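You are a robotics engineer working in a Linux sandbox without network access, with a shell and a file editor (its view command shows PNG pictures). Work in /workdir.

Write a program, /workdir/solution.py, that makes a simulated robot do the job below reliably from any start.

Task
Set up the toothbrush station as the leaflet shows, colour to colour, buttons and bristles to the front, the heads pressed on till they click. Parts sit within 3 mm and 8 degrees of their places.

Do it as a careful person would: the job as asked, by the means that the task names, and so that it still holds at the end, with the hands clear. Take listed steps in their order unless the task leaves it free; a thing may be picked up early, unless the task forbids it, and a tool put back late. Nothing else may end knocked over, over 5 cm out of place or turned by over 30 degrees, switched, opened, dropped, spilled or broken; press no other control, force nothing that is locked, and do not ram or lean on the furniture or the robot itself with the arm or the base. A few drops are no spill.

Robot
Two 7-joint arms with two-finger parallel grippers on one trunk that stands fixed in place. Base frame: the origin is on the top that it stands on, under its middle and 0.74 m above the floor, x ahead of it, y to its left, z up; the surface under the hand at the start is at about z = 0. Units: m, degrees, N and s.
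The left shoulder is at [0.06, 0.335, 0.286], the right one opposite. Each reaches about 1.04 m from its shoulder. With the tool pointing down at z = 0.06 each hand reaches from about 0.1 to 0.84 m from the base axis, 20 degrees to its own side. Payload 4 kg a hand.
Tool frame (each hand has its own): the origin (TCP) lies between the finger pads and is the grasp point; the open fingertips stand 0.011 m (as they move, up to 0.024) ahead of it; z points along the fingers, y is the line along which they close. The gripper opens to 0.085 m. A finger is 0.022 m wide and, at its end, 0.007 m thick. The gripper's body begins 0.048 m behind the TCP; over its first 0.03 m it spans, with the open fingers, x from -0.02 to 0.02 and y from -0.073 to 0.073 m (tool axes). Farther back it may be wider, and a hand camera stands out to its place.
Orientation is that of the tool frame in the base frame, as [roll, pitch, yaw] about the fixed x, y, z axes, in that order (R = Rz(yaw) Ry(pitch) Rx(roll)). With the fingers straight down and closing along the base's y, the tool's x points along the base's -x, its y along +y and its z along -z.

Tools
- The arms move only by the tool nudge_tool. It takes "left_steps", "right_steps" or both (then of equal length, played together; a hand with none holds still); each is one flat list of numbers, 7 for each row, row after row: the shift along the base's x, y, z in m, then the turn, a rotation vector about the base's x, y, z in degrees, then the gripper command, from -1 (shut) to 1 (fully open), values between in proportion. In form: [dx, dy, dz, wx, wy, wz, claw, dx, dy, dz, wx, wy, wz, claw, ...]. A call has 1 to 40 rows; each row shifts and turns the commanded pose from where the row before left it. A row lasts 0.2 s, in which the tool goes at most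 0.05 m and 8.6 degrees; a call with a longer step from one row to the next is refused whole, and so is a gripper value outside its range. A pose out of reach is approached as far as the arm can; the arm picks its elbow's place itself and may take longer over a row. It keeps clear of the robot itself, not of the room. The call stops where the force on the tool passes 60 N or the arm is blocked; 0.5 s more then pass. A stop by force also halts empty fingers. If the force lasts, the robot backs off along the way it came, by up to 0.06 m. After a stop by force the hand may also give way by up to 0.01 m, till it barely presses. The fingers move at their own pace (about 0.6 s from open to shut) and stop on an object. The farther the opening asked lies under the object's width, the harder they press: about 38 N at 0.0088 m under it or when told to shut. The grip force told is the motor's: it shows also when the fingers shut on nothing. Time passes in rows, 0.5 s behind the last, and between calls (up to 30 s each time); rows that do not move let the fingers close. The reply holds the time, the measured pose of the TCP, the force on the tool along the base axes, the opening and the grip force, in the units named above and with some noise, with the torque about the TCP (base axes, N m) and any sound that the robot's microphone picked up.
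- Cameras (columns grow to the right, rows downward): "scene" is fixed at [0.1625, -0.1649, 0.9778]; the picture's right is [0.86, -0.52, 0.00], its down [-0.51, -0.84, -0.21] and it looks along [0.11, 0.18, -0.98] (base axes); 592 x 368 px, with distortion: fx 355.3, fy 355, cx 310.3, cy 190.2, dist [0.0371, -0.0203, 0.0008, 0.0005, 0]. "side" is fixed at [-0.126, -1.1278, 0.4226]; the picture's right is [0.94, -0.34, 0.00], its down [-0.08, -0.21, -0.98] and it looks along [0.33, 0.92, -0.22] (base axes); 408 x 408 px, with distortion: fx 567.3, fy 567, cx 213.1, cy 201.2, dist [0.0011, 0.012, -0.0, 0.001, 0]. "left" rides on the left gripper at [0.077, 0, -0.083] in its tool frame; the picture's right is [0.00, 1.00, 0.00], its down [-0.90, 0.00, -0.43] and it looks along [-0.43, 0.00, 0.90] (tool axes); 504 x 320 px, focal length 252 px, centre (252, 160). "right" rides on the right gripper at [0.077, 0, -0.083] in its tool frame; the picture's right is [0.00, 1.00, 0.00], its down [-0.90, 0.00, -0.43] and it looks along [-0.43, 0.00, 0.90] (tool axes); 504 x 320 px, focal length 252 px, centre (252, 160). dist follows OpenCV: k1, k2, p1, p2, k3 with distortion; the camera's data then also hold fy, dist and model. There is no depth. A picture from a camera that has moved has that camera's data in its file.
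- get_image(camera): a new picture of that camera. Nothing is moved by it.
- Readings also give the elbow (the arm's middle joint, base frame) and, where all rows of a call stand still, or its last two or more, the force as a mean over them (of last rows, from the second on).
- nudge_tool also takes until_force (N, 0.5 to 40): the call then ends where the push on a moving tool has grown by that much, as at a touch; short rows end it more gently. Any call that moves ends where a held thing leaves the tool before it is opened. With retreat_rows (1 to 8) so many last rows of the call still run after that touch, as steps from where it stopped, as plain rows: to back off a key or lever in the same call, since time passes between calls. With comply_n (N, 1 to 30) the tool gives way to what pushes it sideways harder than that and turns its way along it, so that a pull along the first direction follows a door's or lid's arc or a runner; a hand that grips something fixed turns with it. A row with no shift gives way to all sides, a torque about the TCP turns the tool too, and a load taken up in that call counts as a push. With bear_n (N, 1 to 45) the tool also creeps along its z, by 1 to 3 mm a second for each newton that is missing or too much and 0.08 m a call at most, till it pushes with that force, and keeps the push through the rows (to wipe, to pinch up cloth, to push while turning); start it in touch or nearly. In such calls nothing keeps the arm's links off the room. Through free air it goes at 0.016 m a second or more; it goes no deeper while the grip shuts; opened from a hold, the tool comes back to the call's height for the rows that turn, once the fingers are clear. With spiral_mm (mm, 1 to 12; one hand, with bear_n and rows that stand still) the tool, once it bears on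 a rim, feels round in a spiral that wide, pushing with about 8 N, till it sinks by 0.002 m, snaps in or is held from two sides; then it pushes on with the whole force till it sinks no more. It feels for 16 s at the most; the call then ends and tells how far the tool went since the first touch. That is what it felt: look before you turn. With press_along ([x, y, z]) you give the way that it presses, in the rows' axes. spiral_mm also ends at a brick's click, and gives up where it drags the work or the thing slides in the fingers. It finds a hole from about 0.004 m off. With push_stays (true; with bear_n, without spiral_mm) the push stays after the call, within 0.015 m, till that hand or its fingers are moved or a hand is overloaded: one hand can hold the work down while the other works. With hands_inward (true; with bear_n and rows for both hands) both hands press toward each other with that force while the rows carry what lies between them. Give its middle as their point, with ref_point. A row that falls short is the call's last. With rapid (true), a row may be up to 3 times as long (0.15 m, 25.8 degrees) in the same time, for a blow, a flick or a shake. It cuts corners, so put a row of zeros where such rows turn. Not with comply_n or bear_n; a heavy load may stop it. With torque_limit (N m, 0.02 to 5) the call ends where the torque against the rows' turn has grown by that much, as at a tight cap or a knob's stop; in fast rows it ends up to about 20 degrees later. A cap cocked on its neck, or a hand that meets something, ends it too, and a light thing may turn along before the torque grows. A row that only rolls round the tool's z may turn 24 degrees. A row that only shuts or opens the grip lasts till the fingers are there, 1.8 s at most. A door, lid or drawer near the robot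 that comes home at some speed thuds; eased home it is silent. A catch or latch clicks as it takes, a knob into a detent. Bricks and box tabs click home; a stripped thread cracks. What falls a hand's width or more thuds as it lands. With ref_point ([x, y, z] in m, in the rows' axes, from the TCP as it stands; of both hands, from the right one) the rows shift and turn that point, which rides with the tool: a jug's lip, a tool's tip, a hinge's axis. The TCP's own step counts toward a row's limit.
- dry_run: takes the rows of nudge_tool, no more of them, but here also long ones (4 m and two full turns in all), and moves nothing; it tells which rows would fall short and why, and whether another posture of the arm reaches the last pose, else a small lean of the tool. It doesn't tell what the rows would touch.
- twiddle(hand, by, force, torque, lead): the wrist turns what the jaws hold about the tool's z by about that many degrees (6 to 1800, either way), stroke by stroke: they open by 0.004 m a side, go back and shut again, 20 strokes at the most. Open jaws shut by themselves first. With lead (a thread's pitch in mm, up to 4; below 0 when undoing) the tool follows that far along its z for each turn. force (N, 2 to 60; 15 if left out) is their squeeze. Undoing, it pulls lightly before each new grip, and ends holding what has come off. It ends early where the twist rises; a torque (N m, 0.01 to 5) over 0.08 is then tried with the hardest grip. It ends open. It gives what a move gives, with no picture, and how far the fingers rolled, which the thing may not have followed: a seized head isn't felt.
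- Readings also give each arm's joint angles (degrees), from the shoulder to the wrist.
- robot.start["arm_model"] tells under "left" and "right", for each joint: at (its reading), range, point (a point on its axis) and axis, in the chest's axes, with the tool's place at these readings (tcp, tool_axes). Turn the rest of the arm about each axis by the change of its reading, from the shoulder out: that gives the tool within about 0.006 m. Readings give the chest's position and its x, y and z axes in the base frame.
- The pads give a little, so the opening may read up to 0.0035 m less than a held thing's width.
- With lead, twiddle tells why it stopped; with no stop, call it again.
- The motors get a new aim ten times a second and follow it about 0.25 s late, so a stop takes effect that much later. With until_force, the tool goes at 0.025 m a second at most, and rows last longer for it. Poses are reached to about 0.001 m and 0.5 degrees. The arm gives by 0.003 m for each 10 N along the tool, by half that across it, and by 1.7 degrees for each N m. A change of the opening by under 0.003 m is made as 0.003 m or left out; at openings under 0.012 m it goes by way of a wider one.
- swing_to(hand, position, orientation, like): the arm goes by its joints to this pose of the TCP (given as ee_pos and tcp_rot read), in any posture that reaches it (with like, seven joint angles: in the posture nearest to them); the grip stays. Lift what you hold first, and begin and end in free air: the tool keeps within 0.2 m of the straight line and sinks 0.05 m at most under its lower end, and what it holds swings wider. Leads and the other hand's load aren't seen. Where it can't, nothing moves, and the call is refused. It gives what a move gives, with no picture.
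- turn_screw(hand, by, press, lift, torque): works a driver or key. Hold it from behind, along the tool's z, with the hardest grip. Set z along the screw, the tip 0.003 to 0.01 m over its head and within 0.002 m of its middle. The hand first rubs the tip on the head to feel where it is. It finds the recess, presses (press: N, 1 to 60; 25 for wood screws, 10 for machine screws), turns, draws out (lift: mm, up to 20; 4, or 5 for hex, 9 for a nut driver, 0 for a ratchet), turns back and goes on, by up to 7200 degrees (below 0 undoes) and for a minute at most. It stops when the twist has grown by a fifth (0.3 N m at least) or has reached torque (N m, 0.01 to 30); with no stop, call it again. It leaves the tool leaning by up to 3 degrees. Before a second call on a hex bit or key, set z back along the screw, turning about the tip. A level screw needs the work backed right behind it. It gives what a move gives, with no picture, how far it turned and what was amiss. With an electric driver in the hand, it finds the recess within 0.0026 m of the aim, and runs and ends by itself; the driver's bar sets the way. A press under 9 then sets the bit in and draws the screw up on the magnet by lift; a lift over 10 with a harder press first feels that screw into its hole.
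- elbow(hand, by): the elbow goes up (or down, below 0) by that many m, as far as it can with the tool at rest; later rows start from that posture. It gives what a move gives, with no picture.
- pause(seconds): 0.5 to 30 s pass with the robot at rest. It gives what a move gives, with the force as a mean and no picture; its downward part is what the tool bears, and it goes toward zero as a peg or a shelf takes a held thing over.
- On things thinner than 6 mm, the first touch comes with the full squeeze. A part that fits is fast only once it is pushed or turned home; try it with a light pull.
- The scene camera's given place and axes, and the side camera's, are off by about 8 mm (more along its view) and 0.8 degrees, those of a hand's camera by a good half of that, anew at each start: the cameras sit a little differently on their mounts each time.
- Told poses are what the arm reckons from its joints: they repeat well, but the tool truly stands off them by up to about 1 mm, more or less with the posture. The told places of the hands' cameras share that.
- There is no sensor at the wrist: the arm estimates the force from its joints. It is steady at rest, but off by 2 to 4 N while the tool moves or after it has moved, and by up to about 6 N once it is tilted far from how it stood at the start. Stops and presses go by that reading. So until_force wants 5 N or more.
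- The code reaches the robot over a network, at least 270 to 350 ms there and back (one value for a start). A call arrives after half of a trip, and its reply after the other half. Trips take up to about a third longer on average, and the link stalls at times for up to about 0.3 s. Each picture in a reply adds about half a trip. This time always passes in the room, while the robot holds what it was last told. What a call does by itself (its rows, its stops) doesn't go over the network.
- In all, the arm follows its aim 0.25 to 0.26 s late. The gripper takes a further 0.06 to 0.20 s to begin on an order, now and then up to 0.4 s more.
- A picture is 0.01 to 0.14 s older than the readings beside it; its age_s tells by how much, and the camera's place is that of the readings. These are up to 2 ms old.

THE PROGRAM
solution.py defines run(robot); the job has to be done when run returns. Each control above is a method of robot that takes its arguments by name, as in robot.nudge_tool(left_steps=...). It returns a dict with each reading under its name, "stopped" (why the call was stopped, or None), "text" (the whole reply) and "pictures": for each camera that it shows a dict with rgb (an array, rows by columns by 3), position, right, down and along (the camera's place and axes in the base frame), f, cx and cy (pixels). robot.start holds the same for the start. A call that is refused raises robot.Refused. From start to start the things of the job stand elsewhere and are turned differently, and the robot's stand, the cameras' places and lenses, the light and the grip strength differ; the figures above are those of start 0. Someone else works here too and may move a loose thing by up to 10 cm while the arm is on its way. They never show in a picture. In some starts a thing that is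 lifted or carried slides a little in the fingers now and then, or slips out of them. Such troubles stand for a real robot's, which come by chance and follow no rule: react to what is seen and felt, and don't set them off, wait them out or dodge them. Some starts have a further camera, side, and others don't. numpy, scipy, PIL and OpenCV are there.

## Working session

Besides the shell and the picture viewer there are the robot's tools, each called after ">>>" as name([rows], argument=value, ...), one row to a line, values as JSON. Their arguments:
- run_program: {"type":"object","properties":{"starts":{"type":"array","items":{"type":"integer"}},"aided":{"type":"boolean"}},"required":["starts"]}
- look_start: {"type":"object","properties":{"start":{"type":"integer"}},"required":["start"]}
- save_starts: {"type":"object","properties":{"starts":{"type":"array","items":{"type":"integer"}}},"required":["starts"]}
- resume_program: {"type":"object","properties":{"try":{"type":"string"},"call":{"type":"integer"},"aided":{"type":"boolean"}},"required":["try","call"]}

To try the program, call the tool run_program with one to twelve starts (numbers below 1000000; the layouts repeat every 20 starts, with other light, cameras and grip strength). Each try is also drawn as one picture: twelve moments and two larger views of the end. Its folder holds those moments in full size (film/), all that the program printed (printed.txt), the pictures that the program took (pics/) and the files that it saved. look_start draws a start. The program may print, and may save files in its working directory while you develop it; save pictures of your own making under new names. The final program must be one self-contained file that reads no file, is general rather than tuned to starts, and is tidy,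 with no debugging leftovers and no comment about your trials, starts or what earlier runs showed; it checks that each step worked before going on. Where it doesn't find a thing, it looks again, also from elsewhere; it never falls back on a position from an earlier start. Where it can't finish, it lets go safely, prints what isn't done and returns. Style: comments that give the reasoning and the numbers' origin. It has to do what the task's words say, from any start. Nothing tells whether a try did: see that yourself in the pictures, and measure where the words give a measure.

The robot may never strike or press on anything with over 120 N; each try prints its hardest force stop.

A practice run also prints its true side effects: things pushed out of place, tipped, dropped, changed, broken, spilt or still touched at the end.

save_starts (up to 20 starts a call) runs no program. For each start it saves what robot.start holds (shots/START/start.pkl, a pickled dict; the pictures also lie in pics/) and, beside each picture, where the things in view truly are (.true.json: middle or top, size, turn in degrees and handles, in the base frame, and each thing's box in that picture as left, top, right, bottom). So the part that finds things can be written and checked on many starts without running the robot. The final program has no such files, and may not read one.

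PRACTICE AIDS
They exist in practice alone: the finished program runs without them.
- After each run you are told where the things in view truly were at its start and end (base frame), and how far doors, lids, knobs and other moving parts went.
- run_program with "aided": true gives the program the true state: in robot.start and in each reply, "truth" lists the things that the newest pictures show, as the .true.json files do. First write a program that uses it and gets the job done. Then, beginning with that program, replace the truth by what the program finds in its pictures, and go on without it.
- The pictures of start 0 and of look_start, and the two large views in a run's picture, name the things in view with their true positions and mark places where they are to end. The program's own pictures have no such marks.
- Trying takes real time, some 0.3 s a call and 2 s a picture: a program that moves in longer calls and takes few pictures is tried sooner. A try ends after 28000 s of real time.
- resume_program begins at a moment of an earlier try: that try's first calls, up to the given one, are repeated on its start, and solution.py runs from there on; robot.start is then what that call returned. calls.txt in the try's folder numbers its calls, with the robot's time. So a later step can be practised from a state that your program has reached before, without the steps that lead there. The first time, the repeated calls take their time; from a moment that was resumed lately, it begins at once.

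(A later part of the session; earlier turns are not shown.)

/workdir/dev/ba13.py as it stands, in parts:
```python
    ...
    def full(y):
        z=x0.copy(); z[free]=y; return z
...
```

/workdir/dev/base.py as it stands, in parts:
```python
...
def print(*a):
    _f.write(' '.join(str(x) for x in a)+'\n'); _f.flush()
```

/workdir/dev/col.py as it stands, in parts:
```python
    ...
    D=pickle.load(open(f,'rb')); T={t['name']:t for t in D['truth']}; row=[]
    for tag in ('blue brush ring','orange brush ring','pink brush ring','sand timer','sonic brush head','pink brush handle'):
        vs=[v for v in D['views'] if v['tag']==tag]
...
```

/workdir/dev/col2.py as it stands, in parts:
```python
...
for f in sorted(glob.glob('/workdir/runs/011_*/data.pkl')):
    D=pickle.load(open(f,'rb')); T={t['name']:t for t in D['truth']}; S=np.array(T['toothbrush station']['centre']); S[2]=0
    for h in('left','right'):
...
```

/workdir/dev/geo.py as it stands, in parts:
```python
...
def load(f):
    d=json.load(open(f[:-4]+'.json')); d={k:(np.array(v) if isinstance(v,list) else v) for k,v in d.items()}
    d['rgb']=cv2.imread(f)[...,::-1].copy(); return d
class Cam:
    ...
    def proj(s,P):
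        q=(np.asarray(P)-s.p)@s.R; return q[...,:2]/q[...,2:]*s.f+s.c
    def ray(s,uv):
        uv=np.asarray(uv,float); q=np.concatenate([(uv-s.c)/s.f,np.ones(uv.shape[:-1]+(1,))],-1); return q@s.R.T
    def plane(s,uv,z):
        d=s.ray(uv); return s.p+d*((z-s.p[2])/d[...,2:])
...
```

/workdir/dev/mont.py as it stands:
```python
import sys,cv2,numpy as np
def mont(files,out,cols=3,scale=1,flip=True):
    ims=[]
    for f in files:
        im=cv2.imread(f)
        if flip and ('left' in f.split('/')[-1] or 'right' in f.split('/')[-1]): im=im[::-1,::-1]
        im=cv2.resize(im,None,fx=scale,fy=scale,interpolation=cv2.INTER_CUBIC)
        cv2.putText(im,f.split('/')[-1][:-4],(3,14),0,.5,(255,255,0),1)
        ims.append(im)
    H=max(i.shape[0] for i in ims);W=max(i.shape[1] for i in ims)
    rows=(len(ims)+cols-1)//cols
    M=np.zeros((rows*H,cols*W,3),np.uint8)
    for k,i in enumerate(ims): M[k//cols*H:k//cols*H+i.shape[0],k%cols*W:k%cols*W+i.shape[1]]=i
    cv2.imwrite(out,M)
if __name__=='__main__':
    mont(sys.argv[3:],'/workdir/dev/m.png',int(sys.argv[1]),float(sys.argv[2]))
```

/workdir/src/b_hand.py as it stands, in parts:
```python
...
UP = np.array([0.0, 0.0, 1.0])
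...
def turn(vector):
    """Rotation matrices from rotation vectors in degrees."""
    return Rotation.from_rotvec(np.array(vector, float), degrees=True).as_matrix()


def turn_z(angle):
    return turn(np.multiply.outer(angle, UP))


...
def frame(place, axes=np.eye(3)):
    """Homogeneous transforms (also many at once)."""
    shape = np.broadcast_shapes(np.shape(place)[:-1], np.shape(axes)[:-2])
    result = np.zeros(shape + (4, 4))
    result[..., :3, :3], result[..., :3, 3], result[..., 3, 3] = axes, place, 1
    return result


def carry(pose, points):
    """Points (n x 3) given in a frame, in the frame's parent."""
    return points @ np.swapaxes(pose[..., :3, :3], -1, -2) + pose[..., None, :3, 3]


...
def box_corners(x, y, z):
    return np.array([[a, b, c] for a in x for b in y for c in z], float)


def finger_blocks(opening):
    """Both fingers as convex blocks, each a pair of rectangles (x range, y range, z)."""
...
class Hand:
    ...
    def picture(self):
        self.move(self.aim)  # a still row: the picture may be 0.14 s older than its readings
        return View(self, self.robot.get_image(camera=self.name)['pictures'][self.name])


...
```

```bash
cd /workdir; cat > src/c_view.py <<'E'
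# ---------------------------------------------------------------------------------------------
# Pictures
# ---------------------------------------------------------------------------------------------
def ramp(value, low, high):
    return np.clip((value - low) / (high - low), 0, 1)


def chroma(rgb):
    """log(R/G) and log(G/B), which shade hardly changes; the 12 calms the noise in the dark."""
    level = np.log(rgb + 12.0)
    return level[..., :2] - level[..., 1:]


def colour_evidence(rgb, white, colour):
    """How surely each pixel has this colour, from 0 to 1.  Taken against the station's white,
    the chromas are: board (-0.25, 0.22), wood (0.13, 0.24), blue (-0.7, -0.7), pink (0.6, -0.3),
    orange (0.7, 1.2), yellow (0.15, 1.5), bristles (-0.3, -0.1).  Each ramp is centred about
    halfway to the neighbouring colour."""
    red, warm = np.moveaxis(chroma(rgb) - chroma(white), -1, 0)
    bright = rgb[..., 1] / white[1]
    if colour == 'blue':
        return ramp(-warm, 0.1, 0.5) * ramp(-red, 0.1, 0.3)
    if colour == 'pink':
        return ramp(red - warm, 0.1, 0.6) * ramp(red, 0.1, 0.3)
    if colour == 'orange':
        return ramp(red, 0.28, 0.55) * ramp(warm, 0.35, 0.7)
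    if colour == 'yellow':
        return ramp(warm, 0.55, 1.0) * ramp(-red, -0.42, -0.28)
    if colour == 'bristles':
        return ramp(-red, 0.08, 0.2) * ramp(-warm, -0.1, 0.0) * ramp(warm, -0.45, -0.3) * ramp(bright, 0.15, 0.3)
    ground = np.minimum(np.hypot(red + 0.25, warm - 0.22), np.hypot(red - 0.14, warm - 0.26))
    pale = np.minimum(np.hypot(red, warm - 0.04), np.hypot(red + 0.25, warm + 0.1))
    return ramp(ground - pale, -0.1, 0.1) * ramp(-pale, -0.3, -0.2) * ramp(bright, 0.15, 0.3)


class View:
    """A picture of a hand camera.  What the gripper hides counts as unknown (NaN)."""

    def __init__(self, hand, picture):
        self.hand, self.tool, self.opening = hand, hand.pose, hand.opening
        self.rgb = cv2.GaussianBlur(np.asarray(picture['rgb'], np.float32), (0, 0), 0.6)
        axes = np.array([picture['right'], picture['down'], picture['along']]).T
        self.told = frame(picture['position'], Rotation.from_matrix(axes).as_matrix())
        self.focal = picture['f']
        self.centre = np.array([picture['cx'], picture['cy']]) - 0.5

    def camera(self, mount=None):
        mount = self.hand.mount if mount is None else mount
        return self.told @ frame(mount[:3], turn(np.degrees(mount[3:])))

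    @property
    def eye(self):
        return self.camera()[:3, 3]

    def pixels(self, local):
        return local[..., :2] / np.maximum(local[..., 2:], 1e-3) * self.focal + self.centre

    def project(self, points, mount=None):
        camera = self.camera(mount)
        return self.pixels((points - camera[:3, 3]) @ camera[:3, :3])

    def rays(self, pixels):
        return np.c_[(pixels - self.centre) / self.focal, np.ones(len(pixels))] @ self.camera()[:3, :3].T

    def hidden(self, solids, margin=2):
        """The pixels behind the fingers and behind these convex sets of points."""
        fingers = [carry(self.tool, np.vstack([box_corners(x, y, [z]) for x, y, z in block]))
                   for block in finger_blocks(self.opening)]
        mask = np.zeros(self.rgb.shape[:2], np.uint8)
        for points in fingers + list(solids):
            corners = np.clip(self.project(points), -3000, 3000).round().astype(np.int32)
            cv2.fillConvexPoly(mask, cv2.convexHull(corners), 1)
        return cv2.dilate(mask, np.ones((2 * margin + 1,) * 2, np.uint8)) > 0

    def evidence(self, colour, solids=()):
        found = colour_evidence(self.rgb, self.hand.white, colour).astype(np.float32)
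        found[self.hidden(solids)] = np.nan
        return found


def sample(image, pixels):
    """Bilinear values at an (n x m x 2) array of pixels; NaN outside of the picture."""
    pixels = np.clip(pixels, -9, 9999).astype(np.float32)
    return np.vstack([cv2.remap(image, part, None, cv2.INTER_LINEAR, borderValue=(np.nan,) * 4)
                      for part in np.array_split(pixels, len(pixels) // 30000 + 1)])


# ---------------------------------------------------------------------------------------------
# The station.  Its frame: origin on the table under its middle, -x to the front.
# ---------------------------------------------------------------------------------------------
BOARD_TOP, SOCKET_FLOOR, STATION_TOP = 0.009, 0.017, 0.033
SOCKETS = {'blue': 0.068, 'orange': 0.016, 'pink': -0.036}  # y of each colour's socket
TIMER_HOLE = -0.083
FRAME_HALF = np.array([0.0166, 0.0186])  # outer edge of the 4 mm wide coloured frames


def frame_edges(count):
    """Points on the outer edges of the three coloured frames, and their outward normals."""
    along = np.linspace(-0.75, 0.75, count)
    places = [(side, t) for side in (-1, 1) for t in along] + [(t, side) for side in (-1, 1) for t in along]
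    normals = np.c_[np.trunc(places), np.zeros(4 * count)]
    points = [np.c_[places * FRAME_HALF + [0, y], np.full(4 * count, STATION_TOP)] for y in SOCKETS.values()]
    return np.array(points), np.array([normals] * 3)


def station_pose(x, y, yaw):
    return frame(np.stack(np.broadcast_arrays(x, y, 0.0), axis=-1), turn_z(yaw))


def match_station(view, guess, reach, step, yaws, solids=()):
    """Search a grid round the guess (x, y, yaw) for the three frames on white."""
    points, normals = frame_edges(2)
    white = view.evidence('white', solids)
    colours = [view.evidence(colour, solids) for colour in SOCKETS]
    x, y = (a.ravel() for a in np.meshgrid(*[np.arange(-reach, reach + 1e-9, step)] * 2))
    best = (0.0, guess)
    for yaw in guess[2] + np.array(yaws, float):
        poses = station_pose(guess[0] + x, guess[1] + y, yaw)
        match = np.mean([np.nan_to_num(sample(colour, view.project(carry(poses, p - 0.002 * n))) *
                                       sample(white, view.project(carry(poses, p + 0.004 * n))))
                         for colour, p, n in zip(colours, points, normals)], axis=(0, 2))
        i = match.argmax()
        if match[i] > best[0]:
            best = (match[i], np.array([guess[0] + x[i], guess[1] + y[i], yaw]))
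    return best


def measure_edges(view, station, solids=()):
    """Find the frames' outer edges within 3 pixels of where this station pose puts them.
    Returns the model points that were found, their pixels and the edge normals in the picture."""
    points, normals = (a.reshape(-1, 3) for a in frame_edges(9))
    pose = station_pose(*station)
    at, outside, beside = (view.project(carry(pose, points + 0.001 * shift))
                           for shift in (0, normals, np.cross(normals, UP)))
    across = (beside - at)[:, ::-1] * [1, -1]
    across *= (np.sign(np.sum(across * (outside - at), axis=1)) / np.linalg.norm(across, axis=1))[:, None]
    level = view.rgb / view.hand.white
    whiteness = (level.min(axis=2) - 0.7 * level.max(axis=2)).astype(np.float32)  # any colour is low
    whiteness[view.hidden(solids)] = np.nan
    offsets = np.arange(-3.75, 3.8, 0.25)
    profile = sample(whiteness, at[:, None] + offsets[:, None] * across[:, None])
    rise, offsets = np.nan_to_num(profile[:, 6:] - profile[:, :-6]), offsets[3:-3]
    peak = rise.max(axis=1, keepdims=True)
    weight = np.clip(rise - 0.6 * peak, 0, None) * (abs(offsets - offsets[rise.argmax(axis=1), None]) < 1.6)
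    shift = weight @ offsets / (weight.sum(axis=1) + 1e-9)
    found = (peak[:, 0] > 0.07) & np.isfinite(profile).all(axis=1)
    return points[found], (at + shift[:, None] * across)[found], across[found]


def fit_station(views, guesses, calibrate, solids=()):
    """The station's (x, y, yaw) from the frames' edges, and with calibrate also the mount of
    the camera.  Blur moves every edge outward alike, which is one more unknown."""
    hand = views[0].hand
    unknowns = np.r_[np.mean(guesses, axis=0), 0.0, hand.mount if calibrate else []]
    for _ in range(3):
        edges = [measure_edges(view, guess, solids) for view, guess in zip(views, guesses)]

        def residuals(u):
            mount = u[4:] if calibrate else hand.mount
            errors = [np.sum((view.project(carry(station_pose(*u[:3]), points), mount) - at) * across, axis=1) + u[3]
                      for view, (points, at, across) in zip(views, edges)]
            # Mounts are told to about 4 mm and 0.45 degrees; that counts as 0.3 pixels.
            return np.concatenate(errors + [u[3:4], 0.3 * mount / ([0.004] * 3 + [0.008] * 3)])

        scale = np.array([1e-3, 1e-3, 0.3, 1] + [1e-3] * 6)[:len(unknowns)]
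        unknowns = least_squares(residuals, unknowns, loss='soft_l1', f_scale=0.4, x_scale=scale).x
        guesses = [unknowns[:3]] * len(views)
        if calibrate:
            hand.mount = unknowns[4:]
    return unknowns[:3], int(np.sum(abs(residuals(unknowns)[:-7]) < 0.7))


def station_white(view, station):
    points, normals = (a.reshape(-1, 3) for a in frame_edges(5))
    around = carry(station_pose(*station), points + 0.006 * normals)
    return np.nanmedian(sample(view.rgb, view.project(around)[None])[0], axis=0)


E
cat > dev/off.py <<'E'
import sys,pickle,glob,time,os
exec(''.join(open(f).read() for f in sorted(glob.glob('/workdir/src/[a-z]_*.py'))))
np.set_printoptions(suppress=True,linewidth=220,precision=2)
class FH:
    def __init__(s,n): s.name=n; s.mount=np.zeros(6); s.white=np.array([225.,215,198])
def loadset(f,cal=True):
    D=pickle.load(open(f,'rb')); H={n:FH(n) for n in('left','right')}; V=[]
    for d in D['views']:
        h=H[d['hand']]; h.pose=d['pose']; h.opening=d['opening']; v=View(h,d['pic']); v.tag=d['tag']; V.append(v)
    if cal:
        c=pickle.load(open(f[:-8]+'cal.pkl','rb'))
        for n in H: H[n].mount,H[n].white,H[n].station=c[n]
    return D,H,V
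E
cat > dev/t1.py <<'E'
exec(open('/workdir/dev/off.py').read())
for f in sorted(glob.glob('/workdir/runs/011_*/data.pkl')):
    D,H,V=loadset(f,False); S=np.array([t for t in D['truth'] if 'station' in t['name']][0]['centre']); out={}
    for n,h in H.items():
        t0=time.time(); vs=[v for v in V if v.hand is h][:6]
        m,g=match_station(vs[1],np.array([.33,0,0]),.24,.004,range(-30,31,6))
        h.white=station_white(vs[1],g); t1=time.time()
        ms=[match_station(v,g,.02,.001,(-4,-2,0,2,4)) for v in vs]
        use=[i for i in range(6) if ms[i][0]>.35]
        st,cnt=fit_station([vs[i] for i in use],[ms[i][1] for i in use],True)
        out[n]=(h.mount,h.white,st)
        print(f[18:26],n[0],round(m,2),np.array([x[0] for x in ms]),'err',(st[:2]-S[:2])*1e3,round(st[2],2),cnt,'mount',h.mount*1e3,round(t1-t0,1),round(time.time()-t1,1))
    pickle.dump(out,open(f[:-8]+'cal.pkl','wb'))
E
python3 dev/t1.py
```

```text
start10/ l 0.24 [0.14 0.3  0.5  0.45 0.44 0.4 ] err [0.16 0.41] -0.06 404 mount [ 7.27  2.17 -4.86 -6.2  -7.42  3.46] 0.9 0.5
start10/ r 0.39 [0.4  0.5  0.95 0.67 0.73 0.68] err [0.73 0.98] -0.03 573 mount [ 0.04  0.92 -3.43  1.95  2.84  0.49] 0.7 0.6
start12/ l 0.13 [0.25 0.16 0.51 0.38 0.37 0.41] err [0.58 0.43] 0.1 400 mount [-2.97  2.61  0.05 -7.39 -0.38 -5.42] 0.5 0.5
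start12/ r 0.24 [0.24 0.31 0.62 0.31 0.37 0.4 ] err [1.6  0.17] -0.32 324 mount [ 0.5  -1.45 10.39  0.31 -7.5   9.11] 0.5 0.5
start19/ l 0.25 [0.27 0.31 0.68 0.54 0.62 0.61] err [-0.45 -0.57] 0.01 416 mount [-5.15 -1.45 -3.52  7.19 -3.96 -4.4 ] 0.5 0.5
start19/ r 0.47 [0.63 0.63 0.85 0.51 0.43 0.69] err [-0.59 -0.86] -0.04 609 mount [-0.83 -2.22 -5.82 -2.91  3.84  2.58] 0.5 0.6
start26/ l 0.23 [0.06 0.3  0.66 0.43 0.47 0.5 ] err [-0.61  0.13] -0.11 417 mount [-0.67 -0.85  3.55  1.9   0.13 -2.13] 0.5 0.5
start26/ r 0.35 [0.57 0.5  0.96 0.5  0.51 0.66] err [-0.16  0.69] -0.03 629 mount [4.62 2.63 5.61 4.05 3.47 0.25] 0.5 0.6
start3/d l 0.22 [0.2  0.29 0.57 0.56 0.56 0.4 ] err [ 0.56 -0.45] -0.06 409 mount [ 0.93 -1.41 -8.25 -1.21 -1.5  -0.41] 0.5 0.6
start3/d r 0.36 [0.39 0.43 0.85 0.45 0.53 0.5 ] err [ 0.42 -0.36] 0.02 623 mount [ 2.58 -2.23 -3.46 -3.14 -2.87 -4.94] 0.7 0.6
start31/ l 0.23 [0.16 0.26 0.61 0.49 0.54 0.49] err [ 0.68 -1.78] -0.33 415 mount [-2.53 -2.76  2.46  0.59 -6.87  3.12] 0.5 0.5
start31/ r 0.37 [0.38 0.42 0.86 0.48 0.53 0.56] err [-0.23 -1.26] -0.01 595 mount [-3.7   4.92  0.64 -1.39  2.7  -4.84] 0.5 0.6
start7/d l 0.15 [0.3  0.16 0.52 0.39 0.44 0.48] err [-0.1  -0.25] 0.11 407 mount [ 4.62  1.08  6.35 -5.72  0.64  0.65] 0.5 0.5
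start7/d r 0.26 [0.24 0.36 0.74 0.34 0.42 0.49] err [0.04 0.39] -0.12 419 mount [-3.09  2.51  4.02  9.18  4.29 -2.23] 0.5 0.5
start8/d l 0.25 [0.2  0.3  0.73 0.64 0.73 0.6 ] err [0.5 0.4] 0.1 407 mount [ 2.65  1.   -1.69 -4.3  -0.18  1.87] 0.5 0.5
start8/d r 0.59 [0.71 0.65 0.86 0.56 0.49 0.63] err [ 0.5  -0.93] -0.22 629 mount [-1.86 -0.91 -7.55  0.13 -2.15 -2.81] 0.7 0.7
```

```bash
cd /workdir; cat > dev/t2.py <<'E'
exec(open('/workdir/dev/off.py').read())
rows=[]
for s,ks in ((7,(7,9)),(12,(1,11)),(31,(3,8))):
    D,H,V=loadset(f'/workdir/runs/011_start{s}/data.pkl'); row=[]
    for k in ks:
        v=V[k]; im=np.zeros((320,504,3))
        for c,col in dict(blue=(0,0,255),pink=(255,60,200),orange=(255,110,0),yellow=(230,230,0),white=(150,150,150),bristles=(-150,105,105)).items():
            im+=np.nan_to_num(v.evidence(c))[...,None]*col
        im[v.hidden([])]=(60,0,0)
        o=v.rgb.copy(); m=v.hidden([],0).astype(np.uint8); o[(cv2.dilate(m,np.ones((3,3),np.uint8))-m)>0]=(0,255,255)
        row+=[o[::-1,::-1],im[::-1,::-1]]
    rows.append(np.hstack(row))
cv2.imwrite('/workdir/dev/m.png',cv2.resize(np.clip(np.vstack(rows),0,255).astype(np.uint8),None,fx=.85,fy=.85,interpolation=cv2.INTER_AREA)[...,::-1])
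E
python3 dev/t2.py
```

```text
(no output)
```

View /workdir/dev/m.png

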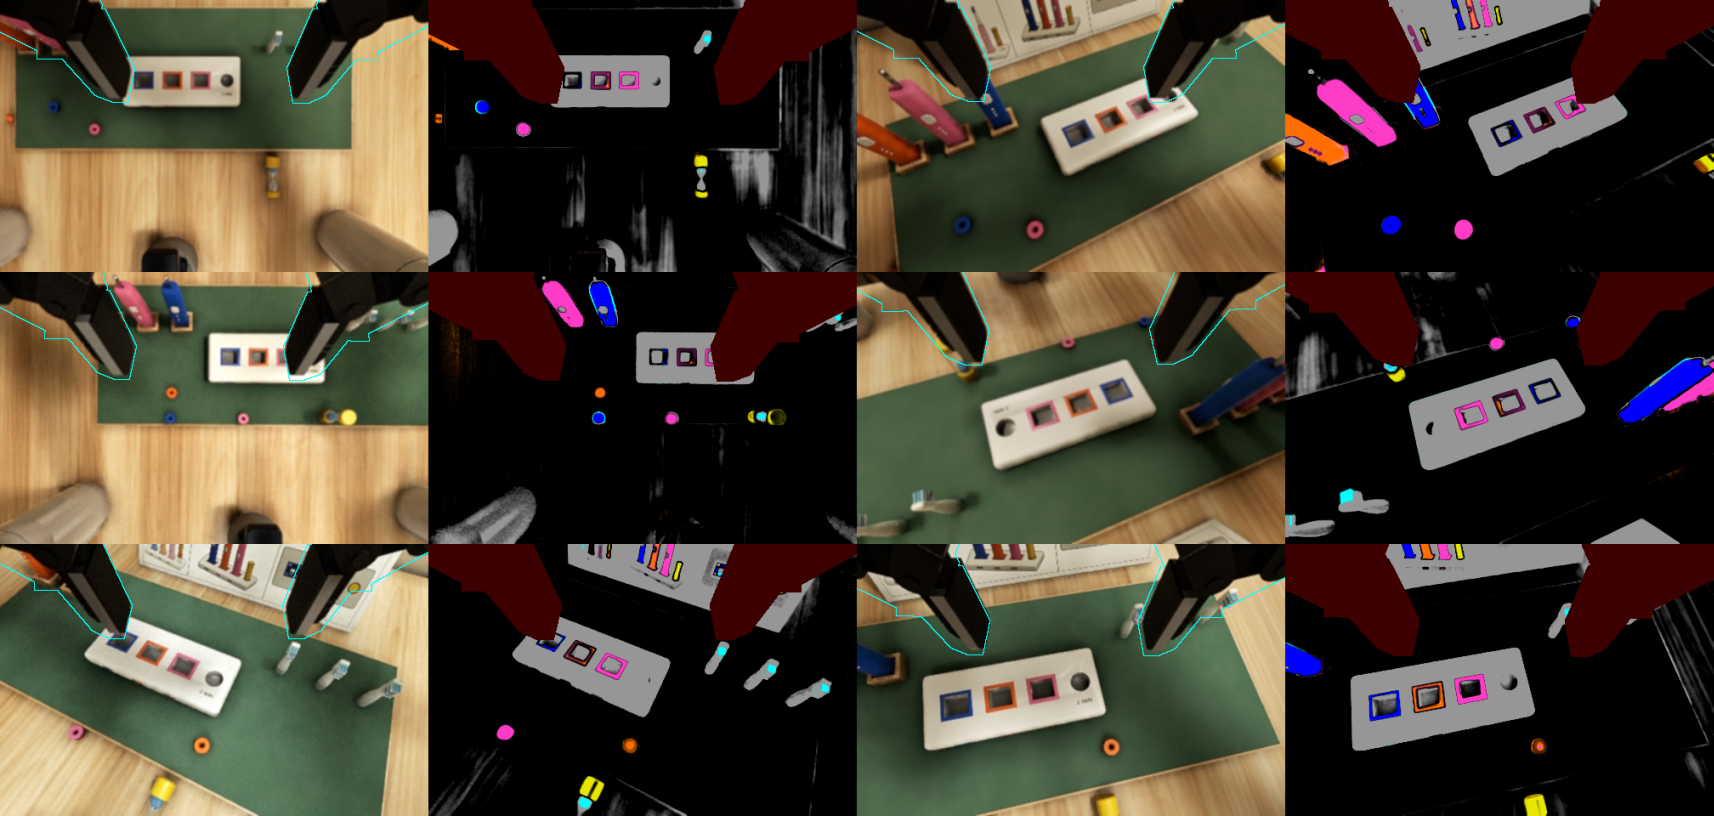

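```bash
cd /workdir; cat > dev/t3.py <<'E'
exec(open('/workdir/dev/off.py').read())
rng=np.random.default_rng(0); C={}
def disc(c,r0,r1,n=30):
    a=rng.uniform(0,6.3,n); r=rng.uniform(r0,r1,n); return np.array(c)+np.c_[r*np.cos(a),r*np.sin(a),0*a]
for f in sorted(glob.glob('/workdir/runs/011_*/data.pkl')):
    D,H,V=loadset(f); T={t['name']:t for t in D['truth']}; S=np.array(T['toothbrush station']['centre'])*[1,1,0]
    for v in V:
        off=np.r_[v.hand.station[:2],0]-S; im=v.rgb.copy(); im[v.hidden([],4)]=np.nan
        def add(k,P):
            c=sample(im,v.project(P+off)[None])[0]; c=c[np.isfinite(c).all(1)]
            C.setdefault(k,[]).append(np.c_[chroma(c)-chroma(v.hand.white),c.max(1)])
        for c in SOCKETS:
            t=T[c+' brush ring']
            if t['tilt'] in(0,180): add(c,disc(np.array(t['centre'])+[0,0,.0045],.0055,.007,10))
            if v.tag=='pink brush handle': add(c,disc(np.array(T[c+' brush handle']['centre'])+[0,0,-.03],.0,.006,10)+rng.uniform(0,.06,(10,1))*UP)
        t=T['sand timer']; c=np.array(t['centre'])
        if t['tilt']==0: add('yellow',disc(c+[0,0,.038],0,.008,10))
        elif abs(abs(t['yaw'])-90)<6: add('yellow',disc(c+[.029,0,0],0,.004,10))
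        if 'head' in v.tag: add('white',disc(S+[.0655,-.225,.014],0,.002,60)+rng.uniform(0,.03,(60,1))*UP)
        add('board',S+rng.uniform([-.12,-.3,.009],[-.06,.3,.009],(30,3)))
        if v.tag=='survey': add('wood',S+rng.uniform([-.05,.35,0],[.12,.48,0],(100,3))*[1,v.tool[1,3]/abs(v.tool[1,3]),1])
        elif 'ring' in v.tag or 'timer' in v.tag: add('wood',S+rng.uniform([-.18,-.3,0],[-.14,.35,0],(100,3)))
ims=[]
for lo,hi in((0,225),(225,300)):
    im=np.full((900,620,3),255,np.uint8); px=lambda a,b:(int((a+1.2)*260),int((2.1-b)*270))
    for g in np.arange(-1.2,2.2,.2):
        cv2.line(im,px(g,-1.3),px(g,2.1),(225,)*3); cv2.line(im,px(-1.2,g),px(1.2,g),(225,)*3); cv2.putText(im,f'{g:.1f}',(0,px(0,g)[1]),0,.35,(0,0,0)); cv2.putText(im,f'{g:.1f}',(px(g,0)[0]-10,895),0,.35,(0,0,0))
    for k,col in dict(wood=(150,100,50),board=(0,140,0),blue=(0,0,255),pink=(255,0,200),orange=(255,110,0),yellow=(200,200,0),white=(0,0,0)).items():
        for a,b,m in np.vstack(C[k]):
            if lo<=m<hi: cv2.circle(im,px(a,b),1,col,-1)
    ims.append(im)
cv2.imwrite('/workdir/dev/m.png',np.hstack(ims)[...,::-1])
E
python3 dev/t3.py
```

```text
(no output)
```

View /workdir/dev/m.png

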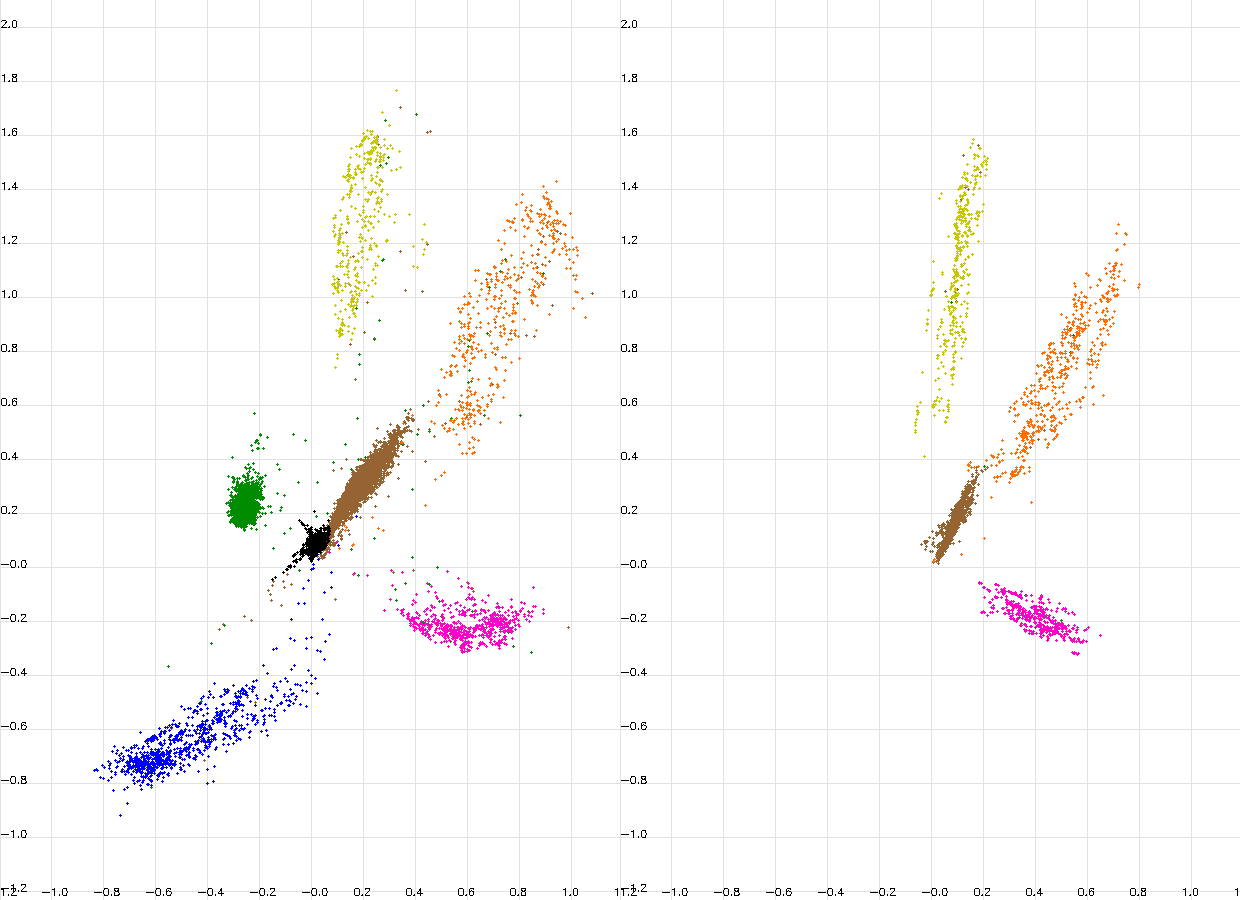

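```bash
cd /workdir; python3 - <<'E'
import re
s=open('src/c_view.py').read()
a=s.index('def chroma'); b=s.index('def colour_evidence')
s=s[:a]+'''def chroma(rgb, white):
    """log(R/G) and log(G/B) against white, which shade hardly changes.  The cameras bleach
    highlights, which the inner logarithm undoes; the 12 calms the noise in the dark."""
    level = np.log(-np.log(1 - np.minimum(rgb * white[1] / white + 12, 270) / 280))
    return level[..., :2] - level[..., 1:]


'''+s[b:]
s=s.replace("chroma(rgb) - chroma(white)","chroma(rgb, white)")
open('src/c_view.py','w').write(s)
t=open('dev/t3.py').read().replace('chroma(c)-chroma(v.hand.white)','chroma(c,v.hand.white)').replace('for lo,hi in((0,225),(225,300))','for lo,hi in((0,300),)').replace('(a+1.2)*260','(a+1.2)*230').replace('(2.1-b)*270','(2.4-b)*230').replace('(900,620,3)','(860,660,3)').replace('895','855').replace('px(1.2,g)','px(1.7,g)')
open('dev/t3.py','w').write(t)
E
python3 dev/t3.py
```

```text
(no output)
```

View /workdir/dev/m.png

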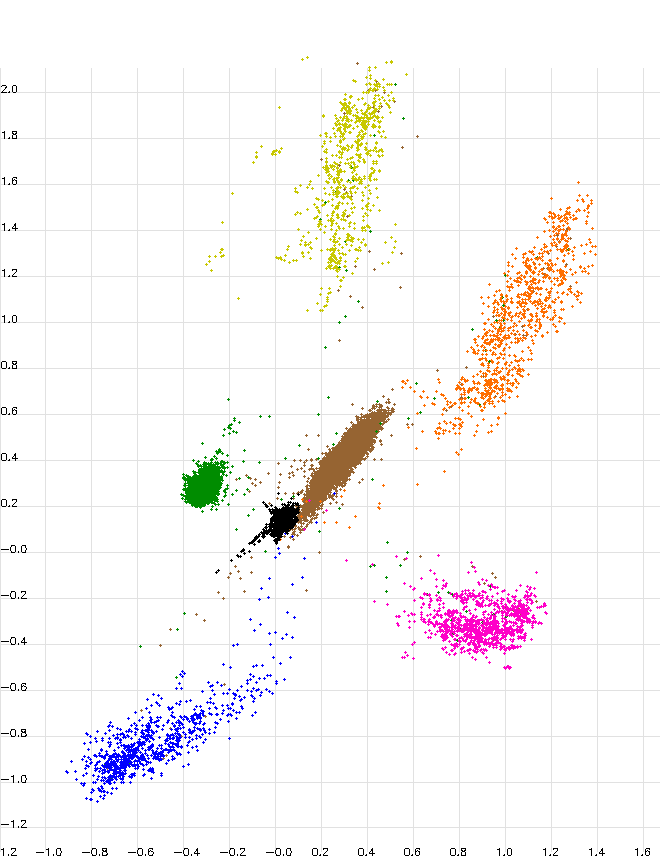

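```bash
cd /workdir; python3 - <<'E'
s=open('src/c_view.py').read()
a=s.index('def colour_evidence'); b=s.index('class View')
s=s[:a]+'''def colour_evidence(rgb, white, colour):
    """How surely each pixel has this colour, from 0 to 1.  The chromas are: board (-0.3, 0.3),
    wood (0.1, 0.2) to (0.45, 0.6), blue (-0.6, -0.85), pink (0.9, -0.3), orange (1.05, 1.0),
    yellow (0.3, 1.6), a head's body (0, 0.1), its bristles and the sand (-0.35, -0.2).  Each ramp
    is centred about halfway to the neighbouring colour."""
    red, warm = np.moveaxis(chroma(rgb, white), -1, 0)
    lit = ramp(rgb[..., 1] / white[1], 0.12, 0.25)
    if colour == 'blue':
        return ramp(-warm, 0.15, 0.55) * ramp(-red, -0.3, -0.1)
    if colour == 'pink':
        return ramp(red - warm, 0.2, 0.8) * ramp(red, 0.15, 0.4) * ramp(-warm, -0.3, -0.1)
    if colour == 'orange':
        return ramp(red, 0.48, 0.8) * ramp(warm, 0.2, 0.45) * ramp(red - 0.45 * warm, 0, 0.25)
    if colour == 'yellow':
        return ramp(warm - red, 0.4, 0.9) * ramp(warm, 0.65, 1.0)
    if colour == 'cyan':
        return ramp(-red, 0.05, 0.2) * ramp(-warm, -0.12, 0.02) * ramp(warm, -0.6, -0.4) * lit
    ground = np.minimum(np.hypot(red + 0.31, warm - 0.29), np.hypot(red - 0.24, warm - 0.34))
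    pale = np.minimum(np.hypot(red, warm - 0.08), np.hypot(red + 0.3, warm + 0.15))
    return ramp(ground - pale, -0.15, 0.2) * ramp(-pale, -0.4, -0.28) * lit


'''+s[b:]
open('src/c_view.py','w').write(s)
E
cat > dev/t4.py <<'E'
exec(open('/workdir/dev/off.py').read())
xs=np.arange(-.06,.13,.01); ys=np.arange(-.08,.081,.01); zs=np.arange(.005,.4,.01)
P=np.stack(np.meshgrid(xs,ys,zs,indexing='ij'),-1).reshape(-1,1,3)
for f in sorted(glob.glob('/workdir/runs/011_*/data.pkl'))[::7]:
    D,H,V=loadset(f); free=np.zeros(len(P)); seen=free.copy()
    for v in V:
        c=chroma(v.rgb,v.hand.white); g=((v.rgb[...,1]>.5*v.hand.white[1])&(c[...,1]>.15)|(c[...,0]<-.2)&(c[...,1]>.15)).astype(np.float32); g[v.hidden([],5)]=np.nan
        s=sample(g,v.project(P))[:,0]; free+=np.nan_to_num(s); seen+=np.isfinite(s)
    occ=((free<.9)&(seen>0)).reshape(len(xs),len(ys),len(zs)); run=np.cumprod(occ|(seen.reshape(occ.shape)==0),2)
    top=(occ*zs).max(2); print(f,'rows x, cols y -8..8 (cm)')
    for x,r in zip(xs,top): print(f'{x:5.2f}',' '.join(f'{int(h*100):2d}' if h else ' .' for h in r))
E
python3 dev/t4.py | head -20; python3 dev/mont.py 3 1 runs/009_start13/pics/14[68]_right.png runs/009_start13/pics/150_right.png
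```

```text
/workdir/runs/011_start10/data.pkl rows x, cols y -8..8 (cm)
-0.06  .  .  .  .  .  .  .  .  .  1  1  4  6  5  5  4  3
-0.05  .  .  .  .  .  .  .  .  0  1  1  3  6  6  5  5  4
-0.04  .  .  .  .  .  .  .  0  1  2  2  3  5  7  6  5  5
-0.03  .  .  .  .  .  0  0  0  1  3  2  2  5  8  7  6  6
-0.02  .  .  .  .  0  0  0  1  2  3  3  3  4  7  8  7  7
-0.01  .  .  .  .  1  1  1  1  1  4  4  4  4  6  9  8  8
 0.00  .  .  .  .  3  3  3  3  3  4  4  5  5  3  9  9  9
 0.01  .  5  5  5  5  5  5  5  5  5  5  5  6  3  8 10 10
 0.02  .  .  .  6  6  6  6  6  6  6  6  6  6  8  9 11 11
 0.03  8  .  .  8  8  8  8  8  8  8  8  8  6  9 10 11 11
 0.04  .  .  .  9  9  9  9  9  9  9  9  9  6 10 11 11 12
 0.05  .  .  . 11 11 11 11 11 11 11 11  9  2  . 12 12 13
 0.06 13 13 13 13 13 13 13 13 12 12 12  9  1  .  . 13  .
 0.07  .  .  . 14 14 14 14 14 14 14 12  .  .  .  .  .  .
 0.08 16  .  . 16 16 16 16 16 16 16 12  .  .  .  .  .  .
 0.09  .  .  . 17 17 17 17 17 17 15  .  .  .  .  .  .  .
 0.10  .  . 19 19 19 19 19 19 19 15  .  .  .  .  .  .  .
 0.11  .  .  .  .  .  .  .  . 17  .  .  .  .  .  .  .  .
 0.12  .  . 22 22 22 22 22 22  .  .  .  .  .  .  .  .  .
```

View /workdir/dev/m.png

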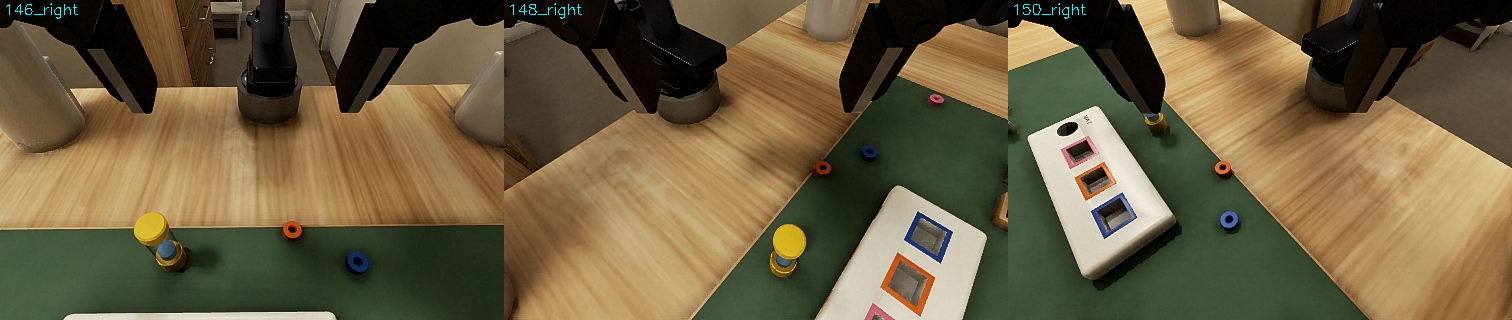

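```bash
cd /workdir; python3 - <<'E'
import sys; sys.path.insert(0,'dev')
from geo import *
np.set_printoptions(suppress=True,precision=3)
C=[Cam(load(f'runs/009_start13/pics/{k}_right.png')) for k in(146,148,150)]
F=lambda p:np.array([503-p[0],319-p[1]])
def tri(ps):
    A=np.zeros((3,3));b=np.zeros(3)
    for c,p in zip(C,ps):
        if p is None: continue
        d=c.ray(F(p)); d/=np.linalg.norm(d); M=np.eye(3)-np.outer(d,d); A+=M; b+=M@c.p
    X=np.linalg.solve(A,b); return X,[(c.proj(X)-F(p)).round() for c,p in zip(C,ps) if p]
print(tri([(250,69),(180,70),(295,36)]),tri([(294,69),(221,46),(325,57)]))
print([C[0].plane(F(p),0) for p in((270,124),(241,112),(298,112))], C[1].plane(F((180,124)),0), C[0].plane(F((45,152)),0))
print(tri([(270,5),(165,2),None]))
# trunk seen by the side camera
import json,glob
for s in (0,1,2):
    f=glob.glob(f'shots/{s}/pics/000_side.png'); print(s,f)
E
python3 dev/mont.py 4 0.9 $(ls shots/*/pics/000_side.png | head -8)
```

```text
(array([ 0.061, -0.033,  0.099]), [array([1., 1.]), array([-2., -1.]), array([-1.,  0.])]) (array([0.07 , 0.022, 0.103]), [array([-1.,  0.]), array([-1., -3.]), array([-1.,  3.])])
[array([ 0.051, -0.001,  0.   ]), array([ 0.022, -0.047,  0.   ]), array([0.023, 0.045, 0.   ])] [ 0.031 -0.04   0.   ] [ 0.106 -0.319  0.   ]
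(array([ 0.025, -0.008,  0.154]), [array([ 0., -2.]), array([0., 2.])])
0 ['shots/0/pics/000_side.png']
1 ['shots/1/pics/000_side.png']
2 ['shots/2/pics/000_side.png']
```

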